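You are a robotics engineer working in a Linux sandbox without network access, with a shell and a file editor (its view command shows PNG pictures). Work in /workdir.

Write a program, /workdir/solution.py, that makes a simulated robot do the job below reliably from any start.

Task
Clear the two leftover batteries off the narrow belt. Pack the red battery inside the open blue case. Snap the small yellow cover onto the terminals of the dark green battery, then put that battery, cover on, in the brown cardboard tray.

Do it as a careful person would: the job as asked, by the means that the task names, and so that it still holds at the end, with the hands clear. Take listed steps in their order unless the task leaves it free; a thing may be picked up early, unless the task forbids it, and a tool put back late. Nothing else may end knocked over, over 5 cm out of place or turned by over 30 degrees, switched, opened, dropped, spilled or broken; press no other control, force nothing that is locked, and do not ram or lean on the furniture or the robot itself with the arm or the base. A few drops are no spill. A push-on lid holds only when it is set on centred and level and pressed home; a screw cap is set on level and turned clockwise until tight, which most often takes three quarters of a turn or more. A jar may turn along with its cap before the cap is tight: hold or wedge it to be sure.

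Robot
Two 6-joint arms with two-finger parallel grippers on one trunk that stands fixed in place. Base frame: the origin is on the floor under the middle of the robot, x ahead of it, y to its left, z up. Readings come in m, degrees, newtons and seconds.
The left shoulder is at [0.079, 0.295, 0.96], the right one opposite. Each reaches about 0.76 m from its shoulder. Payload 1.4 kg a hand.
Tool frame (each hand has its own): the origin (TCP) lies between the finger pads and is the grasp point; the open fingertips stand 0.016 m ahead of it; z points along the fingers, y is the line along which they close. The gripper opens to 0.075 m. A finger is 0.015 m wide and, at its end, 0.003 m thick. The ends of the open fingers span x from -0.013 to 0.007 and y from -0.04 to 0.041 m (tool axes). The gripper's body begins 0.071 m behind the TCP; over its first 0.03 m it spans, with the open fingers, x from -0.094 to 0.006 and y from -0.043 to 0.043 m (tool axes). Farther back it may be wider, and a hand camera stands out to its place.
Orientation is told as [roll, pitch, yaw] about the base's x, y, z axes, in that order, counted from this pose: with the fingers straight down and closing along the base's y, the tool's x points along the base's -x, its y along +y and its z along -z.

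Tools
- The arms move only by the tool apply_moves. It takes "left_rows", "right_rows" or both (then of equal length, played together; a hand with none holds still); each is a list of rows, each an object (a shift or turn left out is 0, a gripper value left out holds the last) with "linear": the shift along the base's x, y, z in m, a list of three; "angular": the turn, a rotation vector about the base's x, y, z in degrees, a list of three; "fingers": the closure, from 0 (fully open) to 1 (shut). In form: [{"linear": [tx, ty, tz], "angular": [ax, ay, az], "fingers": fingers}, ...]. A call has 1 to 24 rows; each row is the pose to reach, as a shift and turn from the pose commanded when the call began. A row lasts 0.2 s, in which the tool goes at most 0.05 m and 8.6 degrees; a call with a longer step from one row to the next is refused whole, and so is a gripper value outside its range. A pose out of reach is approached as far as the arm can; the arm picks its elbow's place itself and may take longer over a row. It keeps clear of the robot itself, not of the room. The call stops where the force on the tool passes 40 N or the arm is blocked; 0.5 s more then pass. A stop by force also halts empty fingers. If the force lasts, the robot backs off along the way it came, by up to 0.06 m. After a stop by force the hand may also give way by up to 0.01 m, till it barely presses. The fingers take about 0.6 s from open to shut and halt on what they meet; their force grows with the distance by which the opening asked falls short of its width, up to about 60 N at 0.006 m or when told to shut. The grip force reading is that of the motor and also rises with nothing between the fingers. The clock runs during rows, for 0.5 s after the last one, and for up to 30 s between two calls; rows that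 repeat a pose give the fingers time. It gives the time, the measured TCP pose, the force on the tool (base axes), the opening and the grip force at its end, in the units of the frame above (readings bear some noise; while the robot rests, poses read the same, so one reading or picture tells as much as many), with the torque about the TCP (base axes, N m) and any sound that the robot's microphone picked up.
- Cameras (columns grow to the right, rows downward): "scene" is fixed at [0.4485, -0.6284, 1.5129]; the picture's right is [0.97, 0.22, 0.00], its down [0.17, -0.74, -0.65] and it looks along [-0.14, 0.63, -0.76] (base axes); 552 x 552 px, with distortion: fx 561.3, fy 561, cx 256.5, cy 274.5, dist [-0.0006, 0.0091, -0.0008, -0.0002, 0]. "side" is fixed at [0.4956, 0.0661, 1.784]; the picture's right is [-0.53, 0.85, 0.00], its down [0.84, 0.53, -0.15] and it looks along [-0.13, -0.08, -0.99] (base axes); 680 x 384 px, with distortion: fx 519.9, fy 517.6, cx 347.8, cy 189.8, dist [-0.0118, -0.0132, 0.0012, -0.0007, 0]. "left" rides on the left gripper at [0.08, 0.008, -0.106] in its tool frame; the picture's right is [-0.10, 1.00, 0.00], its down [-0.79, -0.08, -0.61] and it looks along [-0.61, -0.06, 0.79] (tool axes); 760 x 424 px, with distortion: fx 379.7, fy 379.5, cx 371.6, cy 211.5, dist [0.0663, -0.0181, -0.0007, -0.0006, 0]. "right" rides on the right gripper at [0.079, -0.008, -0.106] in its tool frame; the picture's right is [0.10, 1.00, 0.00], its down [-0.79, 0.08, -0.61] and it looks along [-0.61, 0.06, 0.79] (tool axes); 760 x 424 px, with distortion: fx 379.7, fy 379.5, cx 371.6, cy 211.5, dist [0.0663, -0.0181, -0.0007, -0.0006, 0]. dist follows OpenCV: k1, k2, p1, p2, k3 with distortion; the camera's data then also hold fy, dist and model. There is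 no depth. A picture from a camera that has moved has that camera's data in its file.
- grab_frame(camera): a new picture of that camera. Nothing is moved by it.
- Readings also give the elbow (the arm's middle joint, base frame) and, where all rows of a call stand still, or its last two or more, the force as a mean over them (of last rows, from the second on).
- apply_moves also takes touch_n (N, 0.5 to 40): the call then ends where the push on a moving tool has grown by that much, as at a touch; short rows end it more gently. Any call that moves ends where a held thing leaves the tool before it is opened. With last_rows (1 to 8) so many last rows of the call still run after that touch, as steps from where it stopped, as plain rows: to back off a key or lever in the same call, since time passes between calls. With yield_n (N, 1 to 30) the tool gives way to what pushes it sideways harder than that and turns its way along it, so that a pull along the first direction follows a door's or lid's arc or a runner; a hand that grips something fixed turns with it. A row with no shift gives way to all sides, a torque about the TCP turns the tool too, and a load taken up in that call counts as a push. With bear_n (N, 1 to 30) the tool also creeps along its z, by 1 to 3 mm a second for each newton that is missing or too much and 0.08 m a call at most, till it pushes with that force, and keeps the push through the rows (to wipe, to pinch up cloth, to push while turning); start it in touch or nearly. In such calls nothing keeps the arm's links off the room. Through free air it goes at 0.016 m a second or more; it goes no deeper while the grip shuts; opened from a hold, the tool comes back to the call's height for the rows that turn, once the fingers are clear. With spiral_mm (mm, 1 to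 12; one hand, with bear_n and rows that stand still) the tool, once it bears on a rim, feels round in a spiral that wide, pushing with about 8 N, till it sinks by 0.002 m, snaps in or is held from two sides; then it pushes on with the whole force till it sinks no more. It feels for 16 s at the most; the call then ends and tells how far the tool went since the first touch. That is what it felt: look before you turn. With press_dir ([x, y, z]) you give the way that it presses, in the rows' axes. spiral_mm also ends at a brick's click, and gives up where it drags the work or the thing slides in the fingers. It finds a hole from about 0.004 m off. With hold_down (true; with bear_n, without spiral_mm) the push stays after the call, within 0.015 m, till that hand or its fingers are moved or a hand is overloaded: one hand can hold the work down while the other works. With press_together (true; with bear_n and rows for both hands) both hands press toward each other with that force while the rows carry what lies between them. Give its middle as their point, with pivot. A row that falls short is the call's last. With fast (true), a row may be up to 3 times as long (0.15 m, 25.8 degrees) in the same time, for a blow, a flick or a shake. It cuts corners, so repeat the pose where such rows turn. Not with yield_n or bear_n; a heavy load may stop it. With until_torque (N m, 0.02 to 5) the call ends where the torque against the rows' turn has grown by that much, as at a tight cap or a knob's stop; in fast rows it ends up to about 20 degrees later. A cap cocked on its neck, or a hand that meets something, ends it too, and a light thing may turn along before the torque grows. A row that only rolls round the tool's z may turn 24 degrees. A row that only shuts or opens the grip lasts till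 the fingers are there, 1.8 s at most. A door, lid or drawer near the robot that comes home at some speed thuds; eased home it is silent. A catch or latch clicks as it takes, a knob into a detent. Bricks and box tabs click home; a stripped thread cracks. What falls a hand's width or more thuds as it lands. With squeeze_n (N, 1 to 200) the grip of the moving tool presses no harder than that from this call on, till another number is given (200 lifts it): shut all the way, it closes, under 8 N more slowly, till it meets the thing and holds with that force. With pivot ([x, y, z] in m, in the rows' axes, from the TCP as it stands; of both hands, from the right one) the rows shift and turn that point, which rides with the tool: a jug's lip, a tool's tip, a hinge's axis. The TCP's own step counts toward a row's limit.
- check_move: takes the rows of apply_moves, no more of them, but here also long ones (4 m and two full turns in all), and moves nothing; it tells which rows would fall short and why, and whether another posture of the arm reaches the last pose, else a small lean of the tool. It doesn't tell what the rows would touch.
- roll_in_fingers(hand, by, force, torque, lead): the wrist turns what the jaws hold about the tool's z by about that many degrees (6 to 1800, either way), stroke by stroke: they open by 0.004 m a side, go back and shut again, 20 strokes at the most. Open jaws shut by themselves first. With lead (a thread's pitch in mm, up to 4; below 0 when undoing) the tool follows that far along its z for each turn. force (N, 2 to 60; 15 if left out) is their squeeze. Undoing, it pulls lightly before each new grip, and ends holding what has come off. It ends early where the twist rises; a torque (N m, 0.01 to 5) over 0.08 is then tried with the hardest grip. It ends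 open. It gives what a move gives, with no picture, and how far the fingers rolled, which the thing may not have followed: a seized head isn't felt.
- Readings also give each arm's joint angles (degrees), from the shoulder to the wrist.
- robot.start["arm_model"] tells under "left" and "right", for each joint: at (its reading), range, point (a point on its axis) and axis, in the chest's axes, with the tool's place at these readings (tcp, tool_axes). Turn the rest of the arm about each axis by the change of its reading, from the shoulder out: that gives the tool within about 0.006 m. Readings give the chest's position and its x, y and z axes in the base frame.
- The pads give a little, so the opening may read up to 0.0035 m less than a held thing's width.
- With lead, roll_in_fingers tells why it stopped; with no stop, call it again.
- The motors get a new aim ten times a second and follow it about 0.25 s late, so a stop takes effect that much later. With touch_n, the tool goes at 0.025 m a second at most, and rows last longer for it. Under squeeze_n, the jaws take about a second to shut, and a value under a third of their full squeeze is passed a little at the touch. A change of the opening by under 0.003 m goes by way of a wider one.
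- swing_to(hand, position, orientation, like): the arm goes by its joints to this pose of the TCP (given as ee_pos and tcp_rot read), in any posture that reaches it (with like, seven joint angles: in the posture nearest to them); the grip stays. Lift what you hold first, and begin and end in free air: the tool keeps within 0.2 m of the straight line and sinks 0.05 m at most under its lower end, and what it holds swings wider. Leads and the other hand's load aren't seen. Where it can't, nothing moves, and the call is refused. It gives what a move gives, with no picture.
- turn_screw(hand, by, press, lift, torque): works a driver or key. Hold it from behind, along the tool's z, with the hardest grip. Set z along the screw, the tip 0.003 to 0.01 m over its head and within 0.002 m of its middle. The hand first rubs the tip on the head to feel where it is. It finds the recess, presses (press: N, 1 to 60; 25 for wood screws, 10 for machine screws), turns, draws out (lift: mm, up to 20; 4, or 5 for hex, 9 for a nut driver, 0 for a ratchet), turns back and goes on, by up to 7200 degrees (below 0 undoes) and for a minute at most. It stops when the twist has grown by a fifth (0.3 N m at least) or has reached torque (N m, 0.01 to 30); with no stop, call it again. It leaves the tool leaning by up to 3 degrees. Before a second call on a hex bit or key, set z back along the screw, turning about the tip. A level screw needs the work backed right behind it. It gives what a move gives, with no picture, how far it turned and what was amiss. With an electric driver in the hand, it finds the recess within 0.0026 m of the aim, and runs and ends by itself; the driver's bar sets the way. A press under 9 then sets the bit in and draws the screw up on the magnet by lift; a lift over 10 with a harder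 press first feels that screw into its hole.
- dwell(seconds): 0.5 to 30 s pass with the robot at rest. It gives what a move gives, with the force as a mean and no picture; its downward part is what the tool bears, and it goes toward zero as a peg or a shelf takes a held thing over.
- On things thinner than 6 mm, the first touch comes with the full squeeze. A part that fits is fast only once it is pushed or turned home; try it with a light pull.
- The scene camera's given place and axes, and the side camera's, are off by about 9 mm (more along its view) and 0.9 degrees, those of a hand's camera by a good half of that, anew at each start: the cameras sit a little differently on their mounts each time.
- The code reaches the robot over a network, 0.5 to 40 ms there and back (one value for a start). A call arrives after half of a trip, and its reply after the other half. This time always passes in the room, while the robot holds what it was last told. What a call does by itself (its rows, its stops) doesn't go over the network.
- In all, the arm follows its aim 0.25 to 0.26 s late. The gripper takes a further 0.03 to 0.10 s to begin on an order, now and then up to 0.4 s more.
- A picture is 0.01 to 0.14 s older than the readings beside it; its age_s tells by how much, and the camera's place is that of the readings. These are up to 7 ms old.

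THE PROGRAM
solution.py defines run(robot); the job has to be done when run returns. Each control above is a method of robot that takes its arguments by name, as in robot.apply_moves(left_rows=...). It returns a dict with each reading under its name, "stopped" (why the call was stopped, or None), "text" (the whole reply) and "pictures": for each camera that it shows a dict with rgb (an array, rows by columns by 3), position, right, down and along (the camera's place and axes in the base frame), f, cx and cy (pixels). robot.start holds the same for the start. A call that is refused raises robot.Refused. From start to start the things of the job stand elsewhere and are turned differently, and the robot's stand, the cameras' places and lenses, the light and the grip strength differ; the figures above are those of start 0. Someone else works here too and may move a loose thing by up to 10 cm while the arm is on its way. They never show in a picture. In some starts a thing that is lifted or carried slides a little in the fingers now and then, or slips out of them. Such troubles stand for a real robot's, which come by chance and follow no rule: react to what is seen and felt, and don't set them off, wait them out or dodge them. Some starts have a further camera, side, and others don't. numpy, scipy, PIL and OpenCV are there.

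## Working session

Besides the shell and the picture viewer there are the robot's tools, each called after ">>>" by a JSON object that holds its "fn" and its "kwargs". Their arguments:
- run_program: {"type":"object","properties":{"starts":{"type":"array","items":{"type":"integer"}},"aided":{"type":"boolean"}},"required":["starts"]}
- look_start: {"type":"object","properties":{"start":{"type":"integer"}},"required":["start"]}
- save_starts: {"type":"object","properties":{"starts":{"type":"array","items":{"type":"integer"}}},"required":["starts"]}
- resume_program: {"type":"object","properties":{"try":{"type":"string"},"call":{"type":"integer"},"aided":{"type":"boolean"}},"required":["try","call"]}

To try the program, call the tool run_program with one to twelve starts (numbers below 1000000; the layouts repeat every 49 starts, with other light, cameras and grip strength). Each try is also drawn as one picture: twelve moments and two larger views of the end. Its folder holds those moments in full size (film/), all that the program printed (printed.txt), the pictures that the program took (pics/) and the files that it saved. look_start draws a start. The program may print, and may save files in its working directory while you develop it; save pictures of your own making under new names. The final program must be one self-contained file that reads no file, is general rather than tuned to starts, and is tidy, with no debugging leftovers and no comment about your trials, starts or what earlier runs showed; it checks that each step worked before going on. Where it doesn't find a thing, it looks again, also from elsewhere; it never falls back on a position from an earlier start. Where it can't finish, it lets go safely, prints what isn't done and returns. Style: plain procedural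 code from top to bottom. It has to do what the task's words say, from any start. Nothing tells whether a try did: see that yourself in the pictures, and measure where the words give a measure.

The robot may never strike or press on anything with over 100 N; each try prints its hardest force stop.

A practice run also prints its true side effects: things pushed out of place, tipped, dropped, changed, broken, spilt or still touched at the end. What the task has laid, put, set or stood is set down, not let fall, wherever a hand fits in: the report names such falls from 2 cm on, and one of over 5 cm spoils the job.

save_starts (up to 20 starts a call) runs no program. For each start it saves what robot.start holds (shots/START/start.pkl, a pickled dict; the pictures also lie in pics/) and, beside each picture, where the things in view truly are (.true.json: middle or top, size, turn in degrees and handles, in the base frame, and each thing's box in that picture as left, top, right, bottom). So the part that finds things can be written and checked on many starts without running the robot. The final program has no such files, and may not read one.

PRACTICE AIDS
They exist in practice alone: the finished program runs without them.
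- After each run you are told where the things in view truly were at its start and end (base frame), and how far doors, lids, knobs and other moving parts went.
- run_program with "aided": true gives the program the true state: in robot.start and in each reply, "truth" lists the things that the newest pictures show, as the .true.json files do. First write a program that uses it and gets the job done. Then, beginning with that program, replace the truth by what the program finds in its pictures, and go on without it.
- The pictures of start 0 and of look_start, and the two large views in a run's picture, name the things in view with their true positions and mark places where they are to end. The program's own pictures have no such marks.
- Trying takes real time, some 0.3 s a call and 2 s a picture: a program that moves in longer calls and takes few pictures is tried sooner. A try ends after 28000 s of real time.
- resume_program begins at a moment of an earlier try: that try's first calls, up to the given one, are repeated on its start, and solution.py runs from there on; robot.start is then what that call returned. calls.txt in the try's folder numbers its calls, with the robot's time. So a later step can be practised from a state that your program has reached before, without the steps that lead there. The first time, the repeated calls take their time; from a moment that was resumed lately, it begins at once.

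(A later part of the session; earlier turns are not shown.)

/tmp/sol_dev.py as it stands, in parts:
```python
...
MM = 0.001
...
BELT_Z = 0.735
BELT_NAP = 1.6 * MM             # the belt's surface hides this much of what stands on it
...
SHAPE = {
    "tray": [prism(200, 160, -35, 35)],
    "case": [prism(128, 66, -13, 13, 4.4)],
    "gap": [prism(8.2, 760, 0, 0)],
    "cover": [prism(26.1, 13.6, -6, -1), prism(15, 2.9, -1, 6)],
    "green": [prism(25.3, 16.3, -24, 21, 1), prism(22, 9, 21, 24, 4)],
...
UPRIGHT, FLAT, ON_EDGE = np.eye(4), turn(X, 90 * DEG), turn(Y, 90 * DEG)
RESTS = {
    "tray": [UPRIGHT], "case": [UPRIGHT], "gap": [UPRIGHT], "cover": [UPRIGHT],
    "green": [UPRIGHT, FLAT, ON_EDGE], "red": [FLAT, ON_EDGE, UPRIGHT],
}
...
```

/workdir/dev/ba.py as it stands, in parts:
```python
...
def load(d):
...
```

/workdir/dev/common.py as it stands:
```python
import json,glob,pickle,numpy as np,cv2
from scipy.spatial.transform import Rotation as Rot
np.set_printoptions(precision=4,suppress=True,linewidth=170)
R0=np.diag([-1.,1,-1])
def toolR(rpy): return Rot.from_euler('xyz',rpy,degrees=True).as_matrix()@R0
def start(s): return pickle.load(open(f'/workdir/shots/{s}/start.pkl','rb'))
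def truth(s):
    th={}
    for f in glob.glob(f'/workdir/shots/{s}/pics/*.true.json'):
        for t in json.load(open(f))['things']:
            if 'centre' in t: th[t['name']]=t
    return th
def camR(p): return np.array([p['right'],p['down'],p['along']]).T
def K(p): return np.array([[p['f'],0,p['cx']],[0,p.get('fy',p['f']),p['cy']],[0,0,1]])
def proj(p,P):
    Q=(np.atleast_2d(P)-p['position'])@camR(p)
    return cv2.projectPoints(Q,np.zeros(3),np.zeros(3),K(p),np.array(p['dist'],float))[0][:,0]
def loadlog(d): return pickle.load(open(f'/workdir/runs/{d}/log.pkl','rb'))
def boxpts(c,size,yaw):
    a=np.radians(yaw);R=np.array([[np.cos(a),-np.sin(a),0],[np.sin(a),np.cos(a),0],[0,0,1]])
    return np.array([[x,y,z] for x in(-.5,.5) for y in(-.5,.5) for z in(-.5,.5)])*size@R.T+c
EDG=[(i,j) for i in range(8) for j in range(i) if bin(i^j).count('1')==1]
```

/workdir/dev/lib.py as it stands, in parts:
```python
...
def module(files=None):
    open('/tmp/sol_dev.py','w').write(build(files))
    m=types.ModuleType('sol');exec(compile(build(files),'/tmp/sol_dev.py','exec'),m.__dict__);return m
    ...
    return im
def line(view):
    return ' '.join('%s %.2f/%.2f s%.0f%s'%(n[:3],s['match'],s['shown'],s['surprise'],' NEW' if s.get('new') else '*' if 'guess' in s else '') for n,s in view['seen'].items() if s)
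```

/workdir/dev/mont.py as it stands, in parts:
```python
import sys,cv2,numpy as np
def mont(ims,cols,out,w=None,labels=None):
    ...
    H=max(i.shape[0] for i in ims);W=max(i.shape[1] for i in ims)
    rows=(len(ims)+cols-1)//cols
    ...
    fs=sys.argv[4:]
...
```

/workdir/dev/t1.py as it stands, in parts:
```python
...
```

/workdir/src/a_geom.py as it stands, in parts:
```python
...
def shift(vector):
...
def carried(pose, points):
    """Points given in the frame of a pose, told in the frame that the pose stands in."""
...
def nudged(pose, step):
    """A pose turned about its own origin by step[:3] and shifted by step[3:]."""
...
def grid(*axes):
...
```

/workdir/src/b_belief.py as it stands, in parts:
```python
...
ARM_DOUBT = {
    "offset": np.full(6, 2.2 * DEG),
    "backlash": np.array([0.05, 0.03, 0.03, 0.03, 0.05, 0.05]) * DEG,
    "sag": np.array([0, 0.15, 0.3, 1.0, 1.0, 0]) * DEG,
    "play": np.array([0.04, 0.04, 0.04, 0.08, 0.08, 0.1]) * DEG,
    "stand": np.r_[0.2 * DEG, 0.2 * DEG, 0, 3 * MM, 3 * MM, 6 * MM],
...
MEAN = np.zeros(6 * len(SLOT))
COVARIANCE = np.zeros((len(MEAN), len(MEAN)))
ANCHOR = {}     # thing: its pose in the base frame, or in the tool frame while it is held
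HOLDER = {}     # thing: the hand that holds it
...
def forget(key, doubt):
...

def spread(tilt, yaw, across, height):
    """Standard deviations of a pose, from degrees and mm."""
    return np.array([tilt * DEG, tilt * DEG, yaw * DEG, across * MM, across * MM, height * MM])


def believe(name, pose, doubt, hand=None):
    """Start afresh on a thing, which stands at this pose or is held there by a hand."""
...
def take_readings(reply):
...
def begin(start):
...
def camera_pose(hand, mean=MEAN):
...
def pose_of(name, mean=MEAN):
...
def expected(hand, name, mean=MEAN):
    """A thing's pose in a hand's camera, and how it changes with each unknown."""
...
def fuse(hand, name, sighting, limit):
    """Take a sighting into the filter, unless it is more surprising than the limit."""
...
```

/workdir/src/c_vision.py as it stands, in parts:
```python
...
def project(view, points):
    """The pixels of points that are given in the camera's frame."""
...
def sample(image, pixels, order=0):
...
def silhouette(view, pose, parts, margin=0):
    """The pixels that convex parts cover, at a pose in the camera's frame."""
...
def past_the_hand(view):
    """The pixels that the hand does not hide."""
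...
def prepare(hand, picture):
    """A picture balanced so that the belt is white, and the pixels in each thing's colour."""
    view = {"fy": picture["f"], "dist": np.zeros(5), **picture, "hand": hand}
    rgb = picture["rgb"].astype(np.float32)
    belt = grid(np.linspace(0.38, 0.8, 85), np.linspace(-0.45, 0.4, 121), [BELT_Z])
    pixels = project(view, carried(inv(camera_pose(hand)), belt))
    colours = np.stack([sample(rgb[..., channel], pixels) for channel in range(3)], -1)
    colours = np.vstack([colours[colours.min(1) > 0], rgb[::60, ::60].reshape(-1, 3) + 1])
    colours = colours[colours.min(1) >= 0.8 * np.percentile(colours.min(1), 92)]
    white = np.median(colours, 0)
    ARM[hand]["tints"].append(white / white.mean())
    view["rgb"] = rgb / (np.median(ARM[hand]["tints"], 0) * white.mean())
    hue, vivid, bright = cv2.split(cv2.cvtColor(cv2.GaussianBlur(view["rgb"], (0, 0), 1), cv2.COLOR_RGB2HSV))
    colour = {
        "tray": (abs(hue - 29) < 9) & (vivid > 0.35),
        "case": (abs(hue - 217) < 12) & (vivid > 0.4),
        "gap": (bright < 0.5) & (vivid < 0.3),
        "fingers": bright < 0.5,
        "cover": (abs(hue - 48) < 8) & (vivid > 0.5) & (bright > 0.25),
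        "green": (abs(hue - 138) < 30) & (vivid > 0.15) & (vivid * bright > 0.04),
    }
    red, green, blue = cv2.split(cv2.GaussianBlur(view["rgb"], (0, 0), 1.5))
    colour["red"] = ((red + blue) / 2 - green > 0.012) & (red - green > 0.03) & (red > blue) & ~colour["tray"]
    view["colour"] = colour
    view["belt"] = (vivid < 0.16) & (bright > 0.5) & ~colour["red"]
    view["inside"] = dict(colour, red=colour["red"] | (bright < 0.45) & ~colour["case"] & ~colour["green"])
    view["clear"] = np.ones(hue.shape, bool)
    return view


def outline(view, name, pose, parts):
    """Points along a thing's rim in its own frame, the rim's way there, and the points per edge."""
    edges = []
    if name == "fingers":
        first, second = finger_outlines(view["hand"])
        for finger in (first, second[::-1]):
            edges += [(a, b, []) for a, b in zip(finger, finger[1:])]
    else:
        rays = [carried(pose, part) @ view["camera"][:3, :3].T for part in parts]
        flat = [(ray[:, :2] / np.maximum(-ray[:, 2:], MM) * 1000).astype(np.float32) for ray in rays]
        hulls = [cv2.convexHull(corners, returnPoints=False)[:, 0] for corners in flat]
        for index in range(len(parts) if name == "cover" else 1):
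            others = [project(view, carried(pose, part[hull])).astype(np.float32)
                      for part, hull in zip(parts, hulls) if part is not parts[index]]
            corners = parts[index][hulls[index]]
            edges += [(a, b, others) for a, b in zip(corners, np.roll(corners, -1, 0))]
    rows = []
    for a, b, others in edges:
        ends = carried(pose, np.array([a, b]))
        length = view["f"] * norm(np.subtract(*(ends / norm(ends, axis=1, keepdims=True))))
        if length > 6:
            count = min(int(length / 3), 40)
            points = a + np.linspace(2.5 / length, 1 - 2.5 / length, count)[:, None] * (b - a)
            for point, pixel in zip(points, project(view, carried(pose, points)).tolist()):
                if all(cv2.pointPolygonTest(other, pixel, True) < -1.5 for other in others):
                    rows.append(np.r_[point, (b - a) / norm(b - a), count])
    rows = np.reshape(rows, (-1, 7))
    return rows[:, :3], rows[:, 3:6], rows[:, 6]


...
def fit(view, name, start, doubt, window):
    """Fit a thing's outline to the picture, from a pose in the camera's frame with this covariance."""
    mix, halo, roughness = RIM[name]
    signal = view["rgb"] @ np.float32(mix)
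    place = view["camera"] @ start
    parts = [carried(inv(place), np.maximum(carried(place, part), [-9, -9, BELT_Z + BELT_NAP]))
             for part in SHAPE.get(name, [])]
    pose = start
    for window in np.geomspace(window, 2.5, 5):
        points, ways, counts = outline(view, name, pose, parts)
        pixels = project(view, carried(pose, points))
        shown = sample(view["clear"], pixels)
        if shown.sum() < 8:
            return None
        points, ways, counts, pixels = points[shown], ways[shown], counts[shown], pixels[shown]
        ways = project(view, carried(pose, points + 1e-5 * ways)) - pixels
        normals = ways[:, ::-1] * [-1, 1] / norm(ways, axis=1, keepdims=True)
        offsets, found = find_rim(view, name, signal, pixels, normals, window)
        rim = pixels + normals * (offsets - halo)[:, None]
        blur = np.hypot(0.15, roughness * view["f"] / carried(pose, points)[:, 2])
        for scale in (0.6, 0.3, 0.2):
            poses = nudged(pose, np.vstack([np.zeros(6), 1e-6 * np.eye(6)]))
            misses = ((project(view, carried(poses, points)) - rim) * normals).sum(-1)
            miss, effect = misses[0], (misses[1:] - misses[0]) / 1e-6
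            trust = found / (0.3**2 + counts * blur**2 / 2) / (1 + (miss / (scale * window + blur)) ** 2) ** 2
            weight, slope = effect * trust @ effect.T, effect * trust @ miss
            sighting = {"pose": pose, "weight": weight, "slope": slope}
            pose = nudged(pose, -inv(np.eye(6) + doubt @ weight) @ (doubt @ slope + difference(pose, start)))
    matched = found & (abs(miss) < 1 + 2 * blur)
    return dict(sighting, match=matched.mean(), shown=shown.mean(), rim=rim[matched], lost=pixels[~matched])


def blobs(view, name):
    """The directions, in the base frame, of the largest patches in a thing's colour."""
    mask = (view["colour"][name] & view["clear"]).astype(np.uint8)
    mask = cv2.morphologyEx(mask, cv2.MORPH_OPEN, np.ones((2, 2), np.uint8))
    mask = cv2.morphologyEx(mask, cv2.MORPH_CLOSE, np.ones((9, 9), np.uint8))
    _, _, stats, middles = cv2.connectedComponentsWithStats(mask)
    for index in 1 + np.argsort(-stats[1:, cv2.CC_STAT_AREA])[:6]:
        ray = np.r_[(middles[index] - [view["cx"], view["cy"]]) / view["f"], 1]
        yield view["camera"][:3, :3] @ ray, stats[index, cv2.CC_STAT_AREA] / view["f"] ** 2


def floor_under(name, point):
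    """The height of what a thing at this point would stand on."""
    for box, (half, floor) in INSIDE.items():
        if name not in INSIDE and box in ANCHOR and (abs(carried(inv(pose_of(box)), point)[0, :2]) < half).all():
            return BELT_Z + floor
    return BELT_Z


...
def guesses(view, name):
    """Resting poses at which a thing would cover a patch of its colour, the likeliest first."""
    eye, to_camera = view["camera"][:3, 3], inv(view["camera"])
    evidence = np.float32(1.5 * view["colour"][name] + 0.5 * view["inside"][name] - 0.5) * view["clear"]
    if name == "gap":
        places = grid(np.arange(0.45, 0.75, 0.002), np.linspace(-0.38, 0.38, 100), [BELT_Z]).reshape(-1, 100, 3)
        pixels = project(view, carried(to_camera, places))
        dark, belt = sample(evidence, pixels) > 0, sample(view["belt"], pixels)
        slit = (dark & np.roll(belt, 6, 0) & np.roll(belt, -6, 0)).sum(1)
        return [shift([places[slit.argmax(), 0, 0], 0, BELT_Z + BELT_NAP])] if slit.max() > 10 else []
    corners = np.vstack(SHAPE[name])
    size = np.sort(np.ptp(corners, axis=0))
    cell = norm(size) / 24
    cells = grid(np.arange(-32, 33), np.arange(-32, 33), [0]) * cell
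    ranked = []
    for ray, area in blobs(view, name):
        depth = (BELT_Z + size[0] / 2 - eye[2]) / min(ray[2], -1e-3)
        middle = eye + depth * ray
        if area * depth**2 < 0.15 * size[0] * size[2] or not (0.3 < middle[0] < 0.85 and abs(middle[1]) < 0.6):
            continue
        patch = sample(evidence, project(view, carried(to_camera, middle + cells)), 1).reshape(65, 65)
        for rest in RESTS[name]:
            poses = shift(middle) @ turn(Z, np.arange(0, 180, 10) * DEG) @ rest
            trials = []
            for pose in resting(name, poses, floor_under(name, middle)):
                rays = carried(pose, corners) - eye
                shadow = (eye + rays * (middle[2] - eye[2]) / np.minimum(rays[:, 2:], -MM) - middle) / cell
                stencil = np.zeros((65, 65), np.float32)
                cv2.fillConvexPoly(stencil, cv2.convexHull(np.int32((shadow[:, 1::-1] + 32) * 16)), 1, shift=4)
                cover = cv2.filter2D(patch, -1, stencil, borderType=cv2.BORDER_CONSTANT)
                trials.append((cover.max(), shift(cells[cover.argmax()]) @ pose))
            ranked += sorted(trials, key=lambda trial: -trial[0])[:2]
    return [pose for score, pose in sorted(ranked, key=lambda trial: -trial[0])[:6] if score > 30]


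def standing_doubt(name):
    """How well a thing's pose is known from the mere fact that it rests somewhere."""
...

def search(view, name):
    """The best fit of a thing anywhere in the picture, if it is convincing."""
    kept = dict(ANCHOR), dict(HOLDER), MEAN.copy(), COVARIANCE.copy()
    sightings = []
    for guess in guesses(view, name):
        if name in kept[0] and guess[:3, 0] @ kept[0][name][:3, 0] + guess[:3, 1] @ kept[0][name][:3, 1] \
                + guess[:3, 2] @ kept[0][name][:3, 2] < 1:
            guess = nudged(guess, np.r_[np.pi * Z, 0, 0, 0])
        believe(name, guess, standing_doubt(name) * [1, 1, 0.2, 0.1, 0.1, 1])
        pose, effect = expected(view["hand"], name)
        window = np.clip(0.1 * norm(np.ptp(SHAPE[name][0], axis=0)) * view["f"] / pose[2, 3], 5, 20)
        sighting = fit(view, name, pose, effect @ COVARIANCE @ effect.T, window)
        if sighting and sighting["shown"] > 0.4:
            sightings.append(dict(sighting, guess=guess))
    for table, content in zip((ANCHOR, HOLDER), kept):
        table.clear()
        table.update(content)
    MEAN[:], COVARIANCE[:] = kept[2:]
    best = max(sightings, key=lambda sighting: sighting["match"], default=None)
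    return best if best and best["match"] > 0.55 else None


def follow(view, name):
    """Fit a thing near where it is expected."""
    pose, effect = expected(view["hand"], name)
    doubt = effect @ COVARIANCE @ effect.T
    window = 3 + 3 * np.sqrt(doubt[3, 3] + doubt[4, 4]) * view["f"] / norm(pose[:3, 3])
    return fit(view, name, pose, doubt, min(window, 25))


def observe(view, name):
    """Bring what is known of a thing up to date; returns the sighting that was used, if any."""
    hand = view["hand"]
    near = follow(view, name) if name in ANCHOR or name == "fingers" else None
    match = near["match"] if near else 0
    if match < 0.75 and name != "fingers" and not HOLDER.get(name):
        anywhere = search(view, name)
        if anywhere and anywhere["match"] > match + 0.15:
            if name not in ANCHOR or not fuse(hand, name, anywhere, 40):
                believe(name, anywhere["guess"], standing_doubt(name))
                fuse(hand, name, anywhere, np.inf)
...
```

View /workdir/dev/m.png

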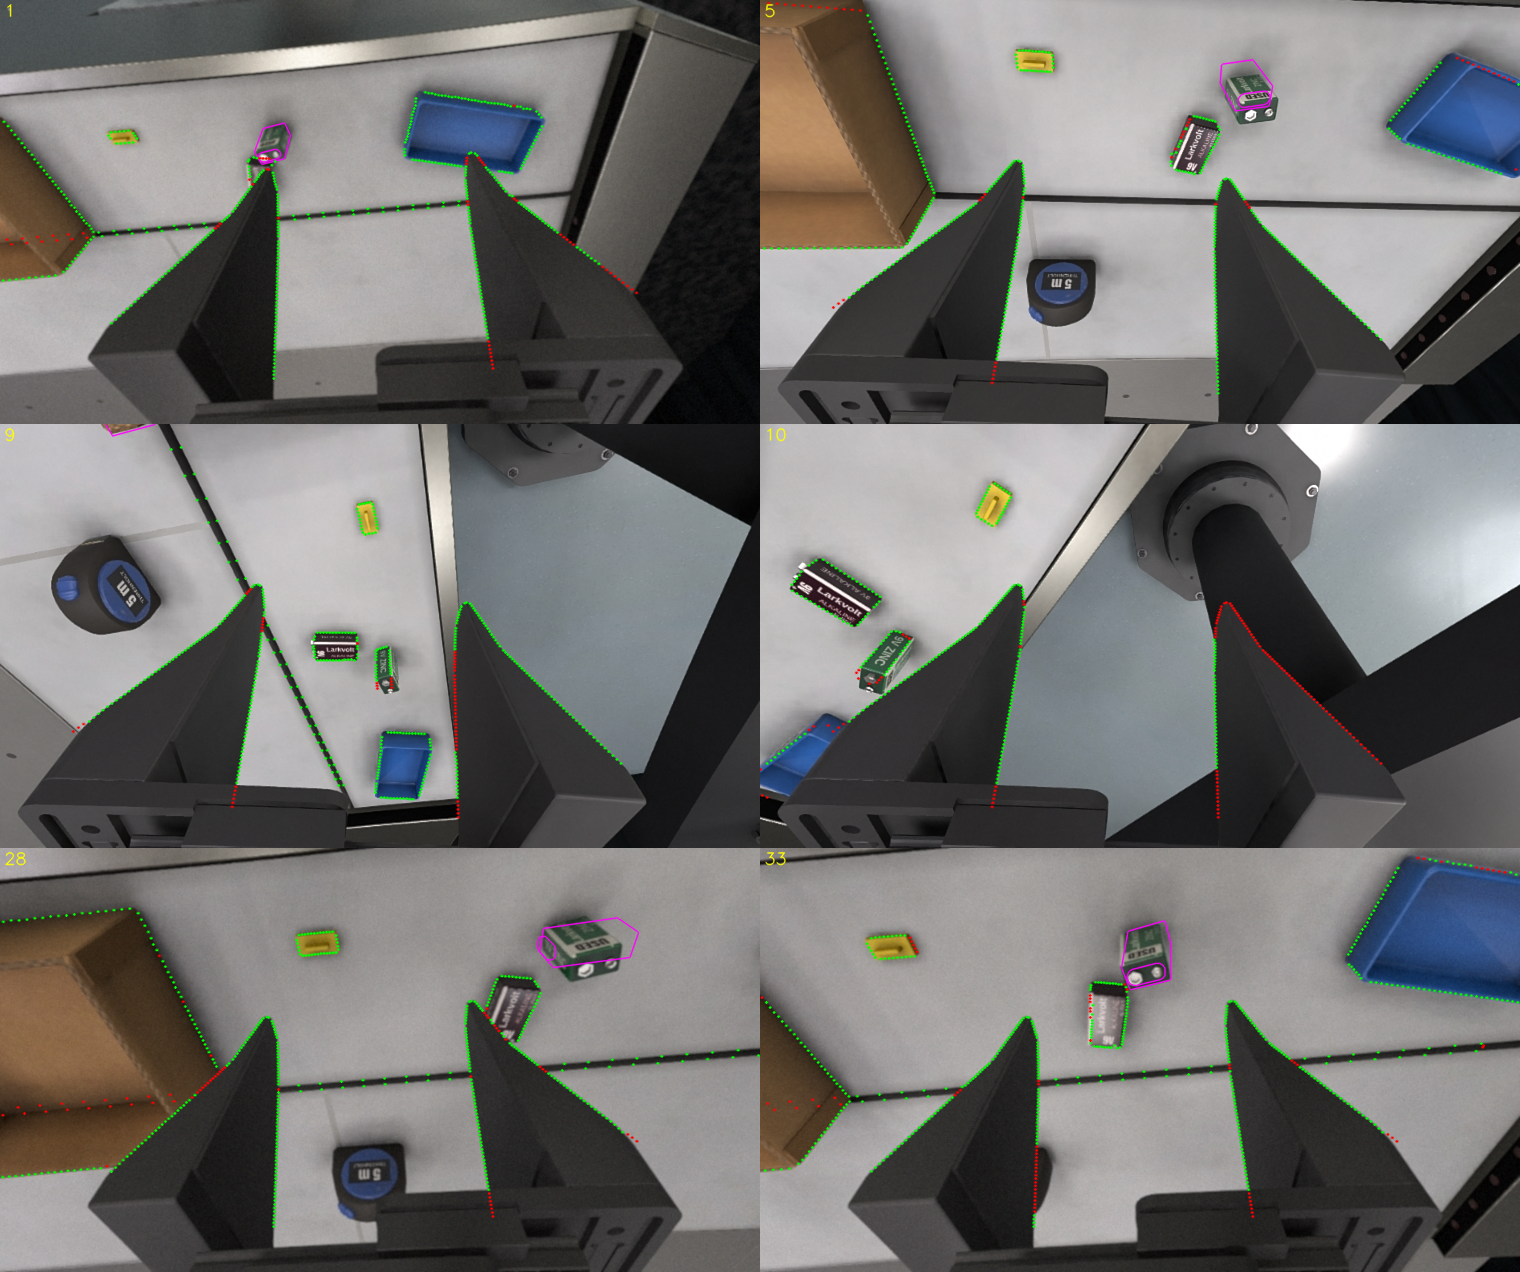

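```bash
cd /workdir/dev && cat > crops.py <<'EOF'
# collect crops round the batteries (balanced) for colour work
from lib import *
S=module('abc');out=[]
def add(tag,h,p,tr):
    v=S.prepare(h,p)
    for n in('used battery','block battery'):
        if n not in tr: continue
        Q=(np.array(tr[n]['centre'])-p['position'])@camR(p)
        if Q[2]<.05: continue
        u=proj(p,tr[n]['centre'])[0];r=int(.035*380/Q[2])+18
        x,y=int(u[0]),int(u[1])
        if r<x<760-r and r<y<300: out.append((n[0],tag,v['rgb'][y-r:y+r,x-r:x+r].astype(np.float16)))
for s in range(40):
    st=start(s);S.begin(st)
    for h in S.HANDS: add('%d%s'%(s,h[0]),h,st['pictures'][h],truth(s))
for s in(0,1,12,17):
    S.begin(start(s));k=2
    for x in loadlog('004_start%d'%s):
        if x[0]=='move': S.take_readings(x[2])
        elif x[1] in S.HANDS: add('%d.%d'%(s,k),x[1],x[2],{t['name']:t for t in x[4] if 'centre' in t});k+=1
pickle.dump(out,open('/tmp/crops.pkl','wb'));print(len(out))
EOF
OMP_NUM_THREADS=1 python3 crops.py; cat > crops2.py <<'EOF'
from lib import *
C=pickle.load(open('/tmp/crops.pkl','rb'));ims=[];lab=[]
sel=[c for c in C if c[0]==sys.argv[1]];rs=np.random.RandomState(int(sys.argv[2]))
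for i in rs.permutation(len(sel))[:30]:
    n,tag,f=sel[i];f=f.astype(np.float32)
    hue,vivid,bright=cv2.split(cv2.cvtColor(cv2.GaussianBlur(f,(0,0),1),cv2.COLOR_RGB2HSV))
    r,g,b=cv2.split(cv2.GaussianBlur(f,(0,0),1.2))
    gr=(g-(r+b)/2)
    m=np.zeros(f.shape,np.uint8)
    m[...,1]=np.clip(gr/.05*255,0,255);m[...,2]=np.clip(-gr/.05*255,0,255);m[...,0]=((abs(hue - 138) < 30) & (vivid > 0.15) & (vivid * bright > 0.04))*200
    a=np.clip(f[...,::-1]*190,0,255).astype(np.uint8)
    ims.append(cv2.resize(np.hstack([a,m]),(280,140),interpolation=cv2.INTER_CUBIC));lab.append(tag)
mont(ims,5,'m.png',None,lab)
EOF
python3 crops2.py u 0
```

```text
446
```

View /workdir/dev/m.png

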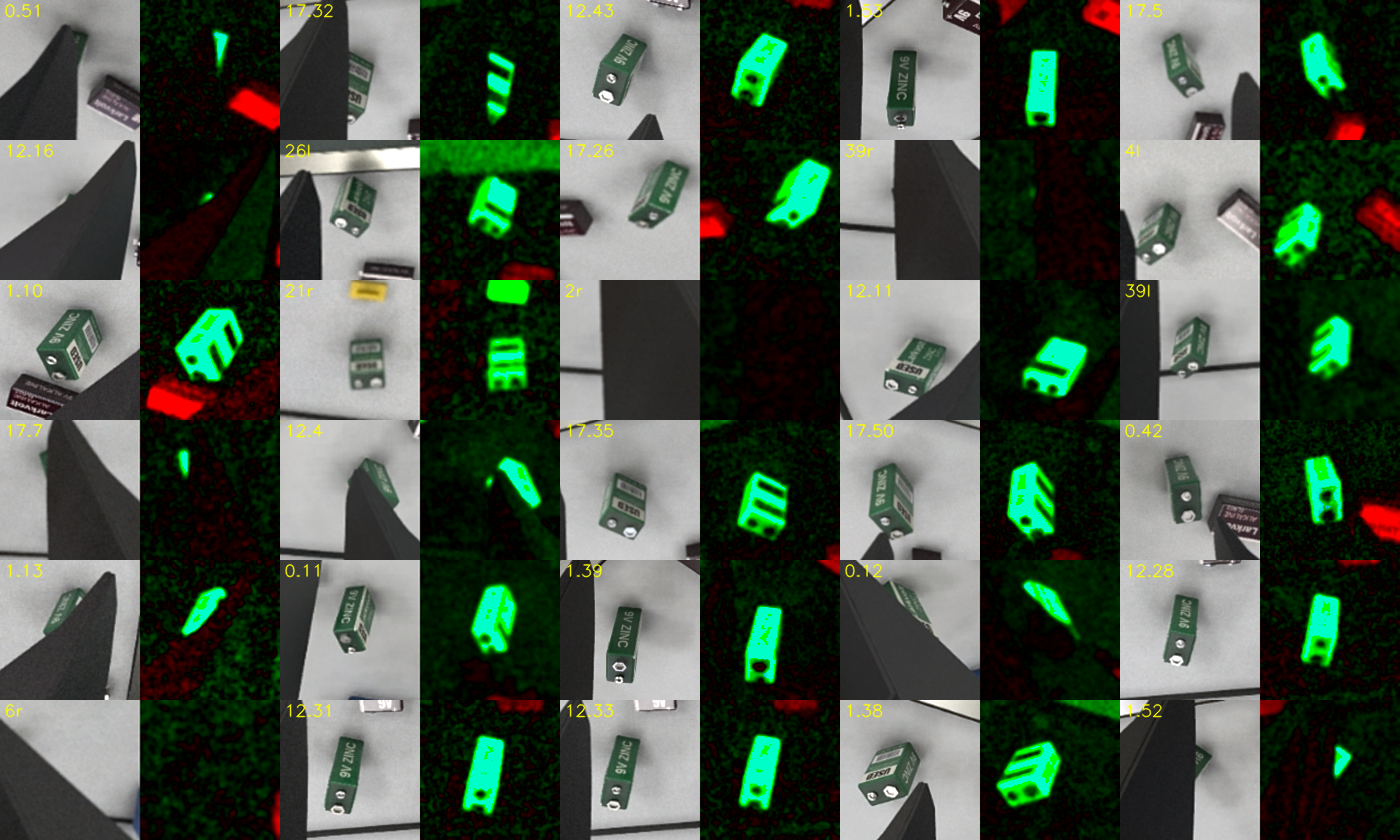

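```bash
cd /workdir/dev && sed -i 's/m\[...,0\]=((abs.*/m[...,0]=((r-g>.025)\&(b-g>-.3*(r-g))\&(r>b-.01))*200/' crops2.py && python3 crops2.py b 1
```

```text
(no output)
```

View /workdir/dev/m.png

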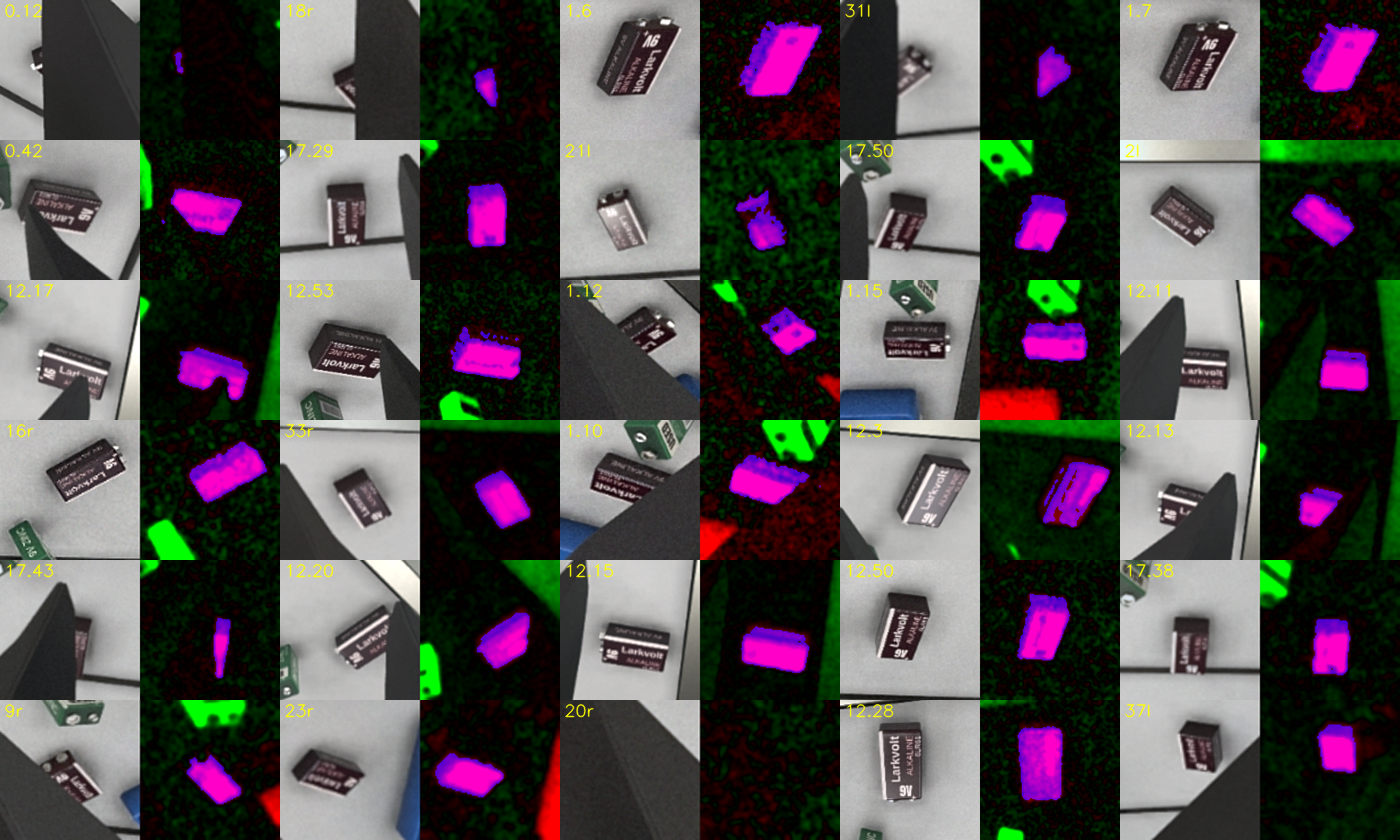

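```bash
cd /workdir/dev && python3 -c "
from common import *
for n in ('used battery','terminal cover','block battery','battery case','shipping tray'):
    print(n,[truth(s).get(n,{}).get('tilt') for s in range(40)])
print(truth(15)['used battery'])
"
cd /workdir/src && python3 - <<'EOF'
s=open('c_vision.py').read()
a=s.index('    hue, vivid, bright = cv2.split');b=s.index('def outline')
s=s[:a]+'''    smooth = cv2.GaussianBlur(view["rgb"], (0, 0), 1.1)
    red, green, blue = cv2.split(smooth)
    hue, vivid, bright = cv2.split(cv2.cvtColor(smooth, cv2.COLOR_RGB2HSV))
    colour = view["colour"] = {
        "tray": (abs(hue - 29) < 9) & (vivid > 0.35),
        "case": (abs(hue - 217) < 12) & (vivid > 0.4),
        "cover": (abs(hue - 48) < 8) & (vivid > 0.5) & (bright > 0.25),
        "green": (abs(hue - 138) < 30) & (vivid > 0.12) & (vivid * bright > 0.035),
        "red": (red - green > np.minimum(0.028, 0.008 + 0.05 * bright)) & (blue - green > 0.3 * (green - red))
        & (red > blue - 0.01),
    }
    dark = (bright < 0.5) & ~colour["tray"] & ~colour["case"] & ~colour["green"]
    view["inside"] = dict(colour, red=colour["red"] | dark, gap=dark, fingers=dark)
    view["belt"] = (vivid < 0.16) & (bright > 0.5) & ~colour["red"]
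    return view


'''+s[b:]
s=s.replace('''        shown = sample(view["clear"], pixels)
        if shown.sum() < 8:
            return None
        points, ways, counts, pixels = points[shown], ways[shown], counts[shown], pixels[shown]
        ways = project(view, carried(pose, points + 1e-5 * ways)) - pixels
        normals = ways[:, ::-1] * [-1, 1] / norm(ways, axis=1, keepdims=True)
''','''        ways = project(view, carried(pose, points + 1e-5 * ways)) - pixels
        normals = ways[:, ::-1] * [-1, 1] / (norm(ways, axis=1, keepdims=True) + 1e-12)
        shown = sample(view["clear"], pixels) & sample(open_to_view, pixels - 3 * normals)
        if shown.sum() < 8:
            return None
        points, normals, counts, pixels = points[shown], normals[shown], counts[shown], pixels[shown]
''')
s=s.replace('''    pose = start
    for window''','''    open_to_view = unhidden(view, name)
    pose = start
    for window''')
s=s.replace('''    return dict(sighting, match=matched.mean(), shown=shown.mean(), rim=rim[matched], lost=pixels[~matched])
''','''    overlap = 1.0
    if name in view["colour"]:
        shape = silhouette(view, pose, parts) & open_to_view
        overlap = max([(shape & patch).sum() / (shape | patch).sum() for patch in view["patches"]], default=0)
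    return dict(sighting, match=matched.mean(), overlap=overlap, score=matched.mean() * overlap, shown=shown.mean(),
                rim=rim[matched], lost=pixels[~matched])
''')
a=s.index('def blobs');b=s.index('def floor_under')
s=s[:a]+'''def unhidden(view, name):
    """The pixels in which neither the hand nor another thing may stand in front of this one."""
    others = np.any([mask for other, mask in view["colour"].items() if other not in (name, "red")], 0)
    return view["clear"] & ~cv2.erode(np.uint8(others), np.ones((3, 3), np.uint8)).astype(bool)


def patches(view, name):
    """The largest patches in a thing's colour, with the holes that print and glare leave filled."""
    if name not in view["colour"]:
        return []
    mask = np.uint8(view["colour"][name] & view["clear"])
    mask = cv2.morphologyEx(mask, cv2.MORPH_OPEN, np.ones((3, 3), np.uint8))
    bridge = int(9 * MM * view["f"] / max(view["camera"][2, 3] - BELT_Z, 0.12))
    _, groups = cv2.connectedComponents(cv2.dilate(mask, np.ones((bridge, bridge), np.uint8)))
    groups *= mask
    filled = []
    for group in 1 + np.argsort(-np.bincount(groups.ravel())[1:])[:5]:
        hull = cv2.convexHull(cv2.findNonZero(np.uint8(groups == group)))
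        filled.append(cv2.fillConvexPoly(np.zeros_like(mask), hull, 1).astype(bool))
    open_to_view = unhidden(view, name) | (mask > 0)
    return [patch & open_to_view for patch in filled]


'''+s[b:]
a=s.index('    evidence = np.float32(1.5');b=s.index('        for rest in RESTS[name]:')
s=s[:a]+'''    if name == "gap":
        places = grid(np.arange(0.45, 0.75, 0.002), np.linspace(-0.38, 0.38, 100), [BELT_Z]).reshape(-1, 100, 3)
        pixels = project(view, carried(to_camera, places))
        dark, belt = sample(view["inside"][name] & view["clear"], pixels), sample(view["belt"], pixels)
        slit = (dark & np.roll(belt, 6, 0) & np.roll(belt, -6, 0)).sum(1)
        return [shift([places[slit.argmax(), 0, 0], 0, BELT_Z + BELT_NAP])] if slit.max() > 10 else []
    corners = np.vstack(SHAPE[name])
    size = np.sort(np.ptp(corners, axis=0))
    cell = norm(size) / 24
    cells = grid(np.arange(-32, 33), np.arange(-32, 33), [0]) * cell
    open_to_view = unhidden(view, name)
    ranked = []
    for patch in view["patches"]:
        rows, columns = np.nonzero(patch)
        ray = view["camera"][:3, :3] @ [columns.mean() - view["cx"], rows.mean() - view["cy"], view["f"]]
        scale = (BELT_Z + size[0] / 2 - eye[2]) / min(ray[2], -1)
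        middle = eye + scale * ray
        if len(rows) * scale**2 < 0.2 * size[0] * size[2] or not (0.3 < middle[0] < 0.85 and abs(middle[1]) < 0.6):
            continue
        evidence = np.float32(2 * patch - 1) * open_to_view
        evidence = sample(evidence, project(view, carried(to_camera, middle + cells)), 1).reshape(65, 65)
'''+s[b:]
s=s.replace('cv2.filter2D(patch,','cv2.filter2D(evidence,')
a=s.index('def search');
s=s[:a]+'''def search(view, name):
    """The best fit of a thing anywhere in the picture, if it is convincing."""
    known = snapshot()
    before = pose_of(name) if name in ANCHOR else UPRIGHT
    best = None
    for guess in guesses(view, name):
        if np.trace(guess[:3, :3] @ before[:3, :3].T) < 1:
            guess = nudged(guess, np.r_[np.pi * Z, 0, 0, 0])
        believe(name, guess, standing_doubt(name) * [1, 1, 0.2, 0.1, 0.1, 1])
        pose, effect = expected(view["hand"], name)
        window = np.clip(0.1 * norm(np.ptp(SHAPE[name][0], axis=0)) * view["f"] / norm(pose[:3, 3]), 5, 20)
        sighting = fit(view, name, pose, effect @ COVARIANCE @ effect.T, window)
        if sighting and sighting["shown"] > 0.45:
            if not np.allclose(guess[2, :3], RESTS[name][0][2, :3], atol=0.1):
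                sighting["score"] -= 0.1
            if sighting["score"] > (best["score"] if best else 0.5):
                best = dict(sighting, guess=guess)
    restore(known)
    return best


def follow(view, name):
    """Fit a thing near where it is expected."""
    pose, effect = expected(view["hand"], name)
    doubt = effect @ COVARIANCE @ effect.T
    window = 3 + 3 * np.sqrt(doubt[3, 3] + doubt[4, 4]) * view["f"] / norm(pose[:3, 3])
    return fit(view, name, pose, doubt, min(window, 25))


def observe(view, name):
    """Bring what is known of a thing up to date; returns the sighting that was used, if any."""
    hand = view["hand"]
    view["camera"] = camera_pose(hand)
    view["patches"] = patches(view, name)
    near = follow(view, name) if name in ANCHOR or name == "fingers" else None
    score = near["score"] if near else 0
    if score < 0.65 and name != "fingers" and not HOLDER.get(name):
        anywhere = search(view, name)
        if anywhere and anywhere["score"] > score + 0.15:
            if name not in ANCHOR or not fuse(hand, name, anywhere, 25):
                view["puzzling"] |= name in ANCHOR
                believe(name, anywhere["guess"], standing_doubt(name))
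                fuse(hand, name, anywhere, np.inf)
                anywhere["new"] = True
            return anywhere
    if score > 0.4 and near["shown"] > 0.2:
        if fuse(hand, name, near, 25):
            return near
        view["puzzling"] = True
    return None


def examine(hand, picture):
    """Learn all that one picture of a hand's camera tells.

    Where it contradicts what was known, the arm is suspected first, and only then the things.
    """
    view = prepare(hand, picture)
    held = [name for name in SHAPE if HOLDER.get(name) == hand]
    known = snapshot()
    for looseness in (1, 5):
        restore(known)
        forget((hand, "play"), looseness * ARM_DOUBT["play"])
        view.update(seen={}, puzzling=False, clear=np.ones(view["belt"].shape, bool), looseness=looseness)
        if not held:
            view["seen"]["fingers"] = observe(view, "fingers")
        view["clear"] = past_the_hand(view)
        for name in held + [name for name in SHAPE if name not in held]:
            view["seen"][name] = observe(view, name)
            if name in held and view["seen"][name]:
                view["clear"] &= ~silhouette(view, expected(hand, name)[0], SHAPE[name], 2)
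        if not view["puzzling"]:
            break
    return view


'''
open('c_vision.py','w').write(s)
s=open('b_belief.py').read()
s=s.replace('''def spread(''','''def snapshot():
    return MEAN.copy(), COVARIANCE.copy(), dict(ANCHOR), dict(HOLDER)


def restore(known):
    MEAN[:], COVARIANCE[:] = known[:2]
    for table, content in zip((ANCHOR, HOLDER), known[2:]):
        table.clear()
        table.update(content)


def spread(''')
open('b_belief.py','w').write(s)
EOF
cd ../dev; python3 - <<'EOF'
s=open('lib.py').read()
s=s[:s.index('def line')]+'''def line(view):
    return ('LOOSE ' if view['looseness']>1 else '')+' '.join('%s %.0f,%.0f/%.0f s%.0f%s'%(n[:3],s['match']*100,s['overlap']*100,s['shown']*100,s['surprise'],' NEW' if s.get('new') else '*' if 'guess' in s else '') for n,s in view['seen'].items() if s)
'''
open('lib.py','w').write(s)
EOF
OMP_NUM_THREADS=1 python3 t1.py 004_start0 | cut -c1-175 | head -59
```

```text
used battery [0, 0, 0, 0, 0, 0, 0, 0, 0, 0, 0, 0, 0, 0, 0, 4, 0, 0, 0, 0, 0, 0, 0, 0, 0, 0, 0, 0, 0, 0, 0, 0, 0, 0, 0, 0, 0, 0, 0, 0]
terminal cover [0, 0, 0, 0, 0, 0, 0, 0, 0, 0, 0, 0, 0, 0, 0, 0, 0, 0, 0, 0, 0, 0, 0, 0, 0, 0, 0, 0, 0, 0, 0, 0, 0, 0, 0, 0, 0, 0, 0, 0]
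block battery [0, 0, 0, 0, 0, 0, 0, 0, 0, 0, 0, 0, 0, 0, 0, 0, 0, 0, 0, 0, 0, 0, 0, 0, 0, 0, 0, 1, 0, 0, 0, 0, 0, 0, 2, 0, 1, 0, 0, 1]
battery case [0, 0, 0, 0, 0, 0, 0, None, 0, 0, 0, 0, 0, 0, 0, 0, 0, 0, 0, 0, 0, 0, 0, 0, 1, 0, 0, 0, 0, 0, None, 0, 0, 0, 0, 0, 0, None, 0, 0]
shipping tray [0, 0, 0, 0, 0, 0, 0, 0, 0, 0, 0, 0, 0, 0, 0, 0, 0, 0, 0, 0, 0, 0, 0, 0, 0, 0, 0, 0, None, 0, 0, 0, 0, 0, 0, 0, 0, 0, 0, 0]
{'name': 'used battery', 'centre': [0.479, 0.16, 0.76], 'size': [0.026, 0.017, 0.048], 'yaw': 81.0, 'tilt': 4, 'foot_top_z': [0.735, 0.784], 'box': [408, 184, 435, 220]}
0 r 0.8s [8.1 4.3 3.7] fin 94,100/100 s3 tra 100,98/84 s0 NEW cas 87,99/67 s2 NEW gap 100,100/55 s0 NEW cov 100,81/100 s0 NEW gre 88,88/100 s5 NEW red 100,85/100 s0 NEW
1 l 0.4s [3.3 6.5 8.1] fin 83,100/100 s5 tra 100,97/40 s1 cas 98,97/90 s2 gap 100,100/50 s0 cov 100,75/100 s15*
2 r 0.3s [-0.1  7.7  9.2] fin 91,100/100 s0 tra 99,99/35 s19 gap 98,100/60 s4 cov 100,93/100 s23 gre 83,94/100 s15 red 83,84/100 s1
3 r 0.4s [-2.2 -1.7 -4.6] LOOSE fin 95,100/100 s0 tra 95,99/60 s3 gap 100,100/49 s6 cov 100,87/100 s5 gre 88,93/100 s7 red 100,86/100 s0
4 r 0.2s [-2.3 -2.6  0.8] fin 92,100/100 s0 tra 86,97/53 s17 gap 100,100/57 s23 cov 100,87/100 s8 gre 88,93/100 s22 red 100,85/100 s0
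5 r 1.3s [-4.1  1.8 -5.8] LOOSE fin 93,100/100 s0 tra 96,99/41 s9 cas 100,98/66 s9 gap 100,100/60 s0 cov 100,88/100 s4 gre 59,81/100 s15 red 100,84/100 s0
6 r 0.2s [2.5 0.3 2.5] fin 90,100/100 s0 tra 79,99/32 s2 gap 100,100/52 s7 cov 100,89/100 s11 gre 86,91/100 s19 red 100,85/100 s0
7 r 0.2s [2.  1.1 1.9] fin 89,100/100 s0 tra 100,99/56 s6 cas 100,97/23 s2 gap 100,100/50 s0 cov 100,82/100 s0 gre 91,91/100 s4 red 97,87/82 s0
8 r 0.3s [-1.5  0.4 -1. ] fin 87,100/100 s0 tra 100,94/51 s1 cas 100,97/33 s1 gap 100,100/57 s1 cov 100,82/100 s2 gre 62,84/100 s1 red 98,84/100 s0
9 r 0.3s [-0.9 -0.7 -0.4] fin 79,100/100 s0 cas 100,96/100 s4 gap 100,100/60 s5 cov 100,85/100 s3 gre 73,78/100 s3 red 100,88/100 s0
10 r 0.5s [3.  2.6 2.1] LOOSE fin 61,100/100 s0 cas 74,91/33 s2 cov 100,89/100 s18 gre 63,87/95 s0 NEW red 91,92/100 s1
11 r 0.2s [ 2.  -1.5 -0.7] fin 86,100/100 s0 gap 100,100/27 s2 cov 100,82/100 s10 gre 81,89/100 s9
12 r 0.3s [ 1.2 -3.2 -0.8] fin 81,100/100 s0 cas 100,98/54 s6 gap 100,100/30 s0 cov 100,87/100 s11
13 r 0.1s [0.9 1.2 1.1] fin 82,100/100 s0 gap 100,100/33 s2 cov 100,88/100 s4 red 95,93/91 s0
14 r 0.2s [-0.6 -0.5  0.7] fin 83,100/100 s0 tra 99,99/40 s0 cas 100,97/45 s4 gap 100,100/35 s0 cov 100,83/100 s1 red 97,91/77 s0
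15 r 0.3s [ 0.6 -1.3 -1.1] fin 91,100/100 s0 gap 100,100/23 s0 cov 100,86/100 s7 gre 69,88/100 s10 red 89,86/41 s0
16 r 0.3s [0.3 0.6 0.5] fin 92,100/100 s0 tra 97,99/31 s4 cov 92,86/100 s5 gre 59,78/100 s4 red 96,87/60 s1
17 r 0.1s [-1.9  1.2 -1.3] fin 72,100/100 s0 gap 97,100/38 s9 gre 83,91/66 s1 red 98,92/100 s1
18 r 0.1s [3.2 0.8 1.4] fin 90,100/100 s0 tra 99,98/86 s9
19 r 0.2s [-0.4  0.2 -0.5] fin 89,100/100 s0 tra 100,99/85 s1 gap 100,100/45 s0 cov 100,86/100 s1 gre 86,94/100 s6 red 100,89/100 s0
20 r 0.2s [-0.9  0.3 -1.4] fin 86,100/100 s0 tra 79,92/25 s0 cas 100,97/52 s7 gap 98,100/61 s2 cov 100,85/100 s1 gre 79,88/100 s11 red 98,90/100 s0
21 r 0.3s [0.4 1.  2.1] fin 73,100/100 s0 cov 92,87/100 s6 gre 66,89/91 s13 red 95,93/50 s0
22 r 0.3s [-0.2 -0.3  0.5] fin 73,100/100 s0 cov 100,87/100 s1 gre 66,90/91 s7 red 100,93/50 s0
23 r 0.1s [1.3 0.9 0.4] fin 52,100/100 s0 cov 96,91/100 s5
24 r 0.1s [-0.7 -1.2  0.1] fin 51,100/100 s0 cov 100,88/100 s3 red 91,91/83 s1
25 r 0.1s [-0.1  0.3  0. ] fin 66,100/100 s0
26 r 0.1s [0.5 0.8 0.3] fin 67,100/100 s0 tra 100,99/36 s2
27 r 0.3s [-0.2 -0.3 -2.2] fin 73,100/100 s0 tra 87,64/54 s1 gap 46,100/35 s2 cov 82,77/100 s8 red 95,88/73 s2
28 l 0.3s [  4.5   4.6 -14.3] fin 88,100/100 s0 tra 99,99/34 s5 gap 100,100/41 s1 cov 100,91/100 s9 gre 64,90/100 s16 red 92,86/68 s0
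29 l 0.5s [-0.1 -1.6  1.1] fin 85,100/100 s0 tra 93,97/34 s3 gap 98,100/54 s3 cov 79,86/100 s1 gre 57,87/90 s5 red 71,83/100 s0
30 l 1.1s [-0.1 -1.   4.9] LOOSE fin 85,100/100 s0 tra 93,98/34 s2 gap 98,100/55 s2 cov 77,95/65 s2 gre 69,84/64 s9 red 69,85/100 s0
31 l 1.1s [ 0.4  1.8 -6.1] LOOSE fin 87,100/100 s0 tra 100,98/23 s0 cas 98,99/45 s0 gap 97,100/44 s0 cov 90,82/100 s21* gre 74,93/100 s1 NEW red 58,90/100 s2
32 l 0.7s [-0.6 -0.9  1.3] fin 89,100/100 s0 cas 71,97/80 s1 gap 95,100/45 s0 cov 100,86/100 s8 gre 48,83/100 s5
33 l 0.7s [ 0.1  0.6 -0.6] fin 84,100/100 s0 tra 100,98/27 s1 cas 88,98/64 s1 gap 95,100/51 s0 cov 73,79/100 s3 gre 67,90/100 s1 red 67,92/100 s0
34 l 0.4s [-1.4 -1.3  2.1] fin 79,100/100 s0 tra 100,87/44 s6 gap 96,100/33 s1 cov 100,86/100 s22* red 56,91/70 s0
35 l 0.6s [0.6 0.2 0.3] fin 91,100/100 s0 cas 100,99/40 s0 gap 92,100/61 s0 cov 83,91/100 s4 gre 63,92/100 s2 red 58,88/100 s0
36 l 0.1s [ 0.4 -0.8 -1.4] fin 83,100/100 s0 cas 100,98/100 s9
37 l 0.5s [ 0.1  1.3 -0.5] fin 89,100/100 s0 gap 100,100/49 s0 gre 70,89/100 s5 red 59,73/100 s0
38 l 0.3s [-1.  -0.3 -0.4] fin 83,100/100 s0 cas 67,98/64 s9 gap 97,100/48 s0 cov 81,86/100 s1 gre 65,86/100 s11 red 78,90/85 s0
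39 l 0.3s [ 1.5 -0.3  0.7] fin 88,100/100 s0 gap 100,100/48 s2 gre 79,91/74 s1
40 l 0.4s [-0.5  0.6 -0.5] fin 93,100/100 s0 gap 68,100/38 s1 cov 86,65/100 s2 gre 75,88/100 s2 red 79,73/100 s0
41 l 0.6s [ 0.8 -1.2  0.4] fin 92,100/100 s0 tra 100,99/21 s3 gap 100,100/43 s1 cov 85,71/100 s1 gre 67,89/100 s3 red 55,74/100 s0
42 l 0.6s [-0.5  0.7 -1.9] fin 88,100/100 s0 cov 80,64/100 s6 gre 70,90/100 s15 red 87,69/79 s0
43 l 0.3s [ 1.  -0.4  0.9] fin 90,100/100 s0 cas 100,98/100 s2 gap 100,100/44 s0
44 l 0.4s [-0.3 -0.  -0.5] fin 85,100/100 s0 tra 100,99/26 s3 cas 84,98/54 s0 gap 93,100/50 s0 cov 82,84/100 s15* gre 62,92/100 s4 red 74,89/100 s0
45 l 0.2s [0.1 1.  0.2] fin 73,100/100 s0 cas 99,98/76 s3 gap 94,100/40 s0
46 l 0.6s [-2.3  0.3 -0.5] fin 77,100/100 s0 tra 73,92/99 s4 cov 74,73/100 s6
47 l 0.3s [ 0.3 -0.9  0.7] fin 84,100/100 s0 tra 100,97/32 s1 gap 100,100/48 s0 cov 96,86/93 s1 gre 58,88/100 s4 red 80,85/73 s0
48 l 0.6s [-0.2  0.5 -0.1] fin 86,100/100 s0 cas 84,99/64 s0 gap 94,100/41 s0
49 l 0.5s [-0.4 -0.5 -0.3] fin 81,100/100 s0 cas 85,95/82 s3 gap 100,100/35 s0
50 l 0.2s [-0.4  0.4 -0.5] fin 90,100/100 s0 cas 97,97/93 s2 gap 100,100/48 s1 gre 81,92/100 s10 red 97,86/100 s0
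51 l 0.3s [ 1.  -0.2  0.6] fin 85,100/100 s0 gap 98,100/57 s2 red 84,77/100 s0
52 l 0.5s [0.8 1.5 0.3] fin 77,100/100 s0 tra 100,99/35 s1 cas 80,97/80 s23* gap 93,100/34 s0 cov 93,68/100 s1 gre 84,86/43 s1
53 l 0.3s [-1.1  0.7 -0.3] fin 84,100/100 s0 cas 100,99/28 s6 gap 100,100/54 s1 gre 90,89/52 s3 red 65,81/87 s1
block battery [ 4.2  4.5 -1. ] 1.1 [-0.025  1.     0.001]
used battery [4.2 4.7 0.2] -0.1 [-0.007 -0.007  1.   ]
terminal cover [ 5.   1.9 -0. ] -0.7 [-0.042  0.076  0.996]
battery case [4.2 7.  0.5] -0.2 [ 0.001 -0.003  1.   ]
shipping tray [5.  1.3 0.7] 0.1 [-0.001 -0.008  1.   ]
```

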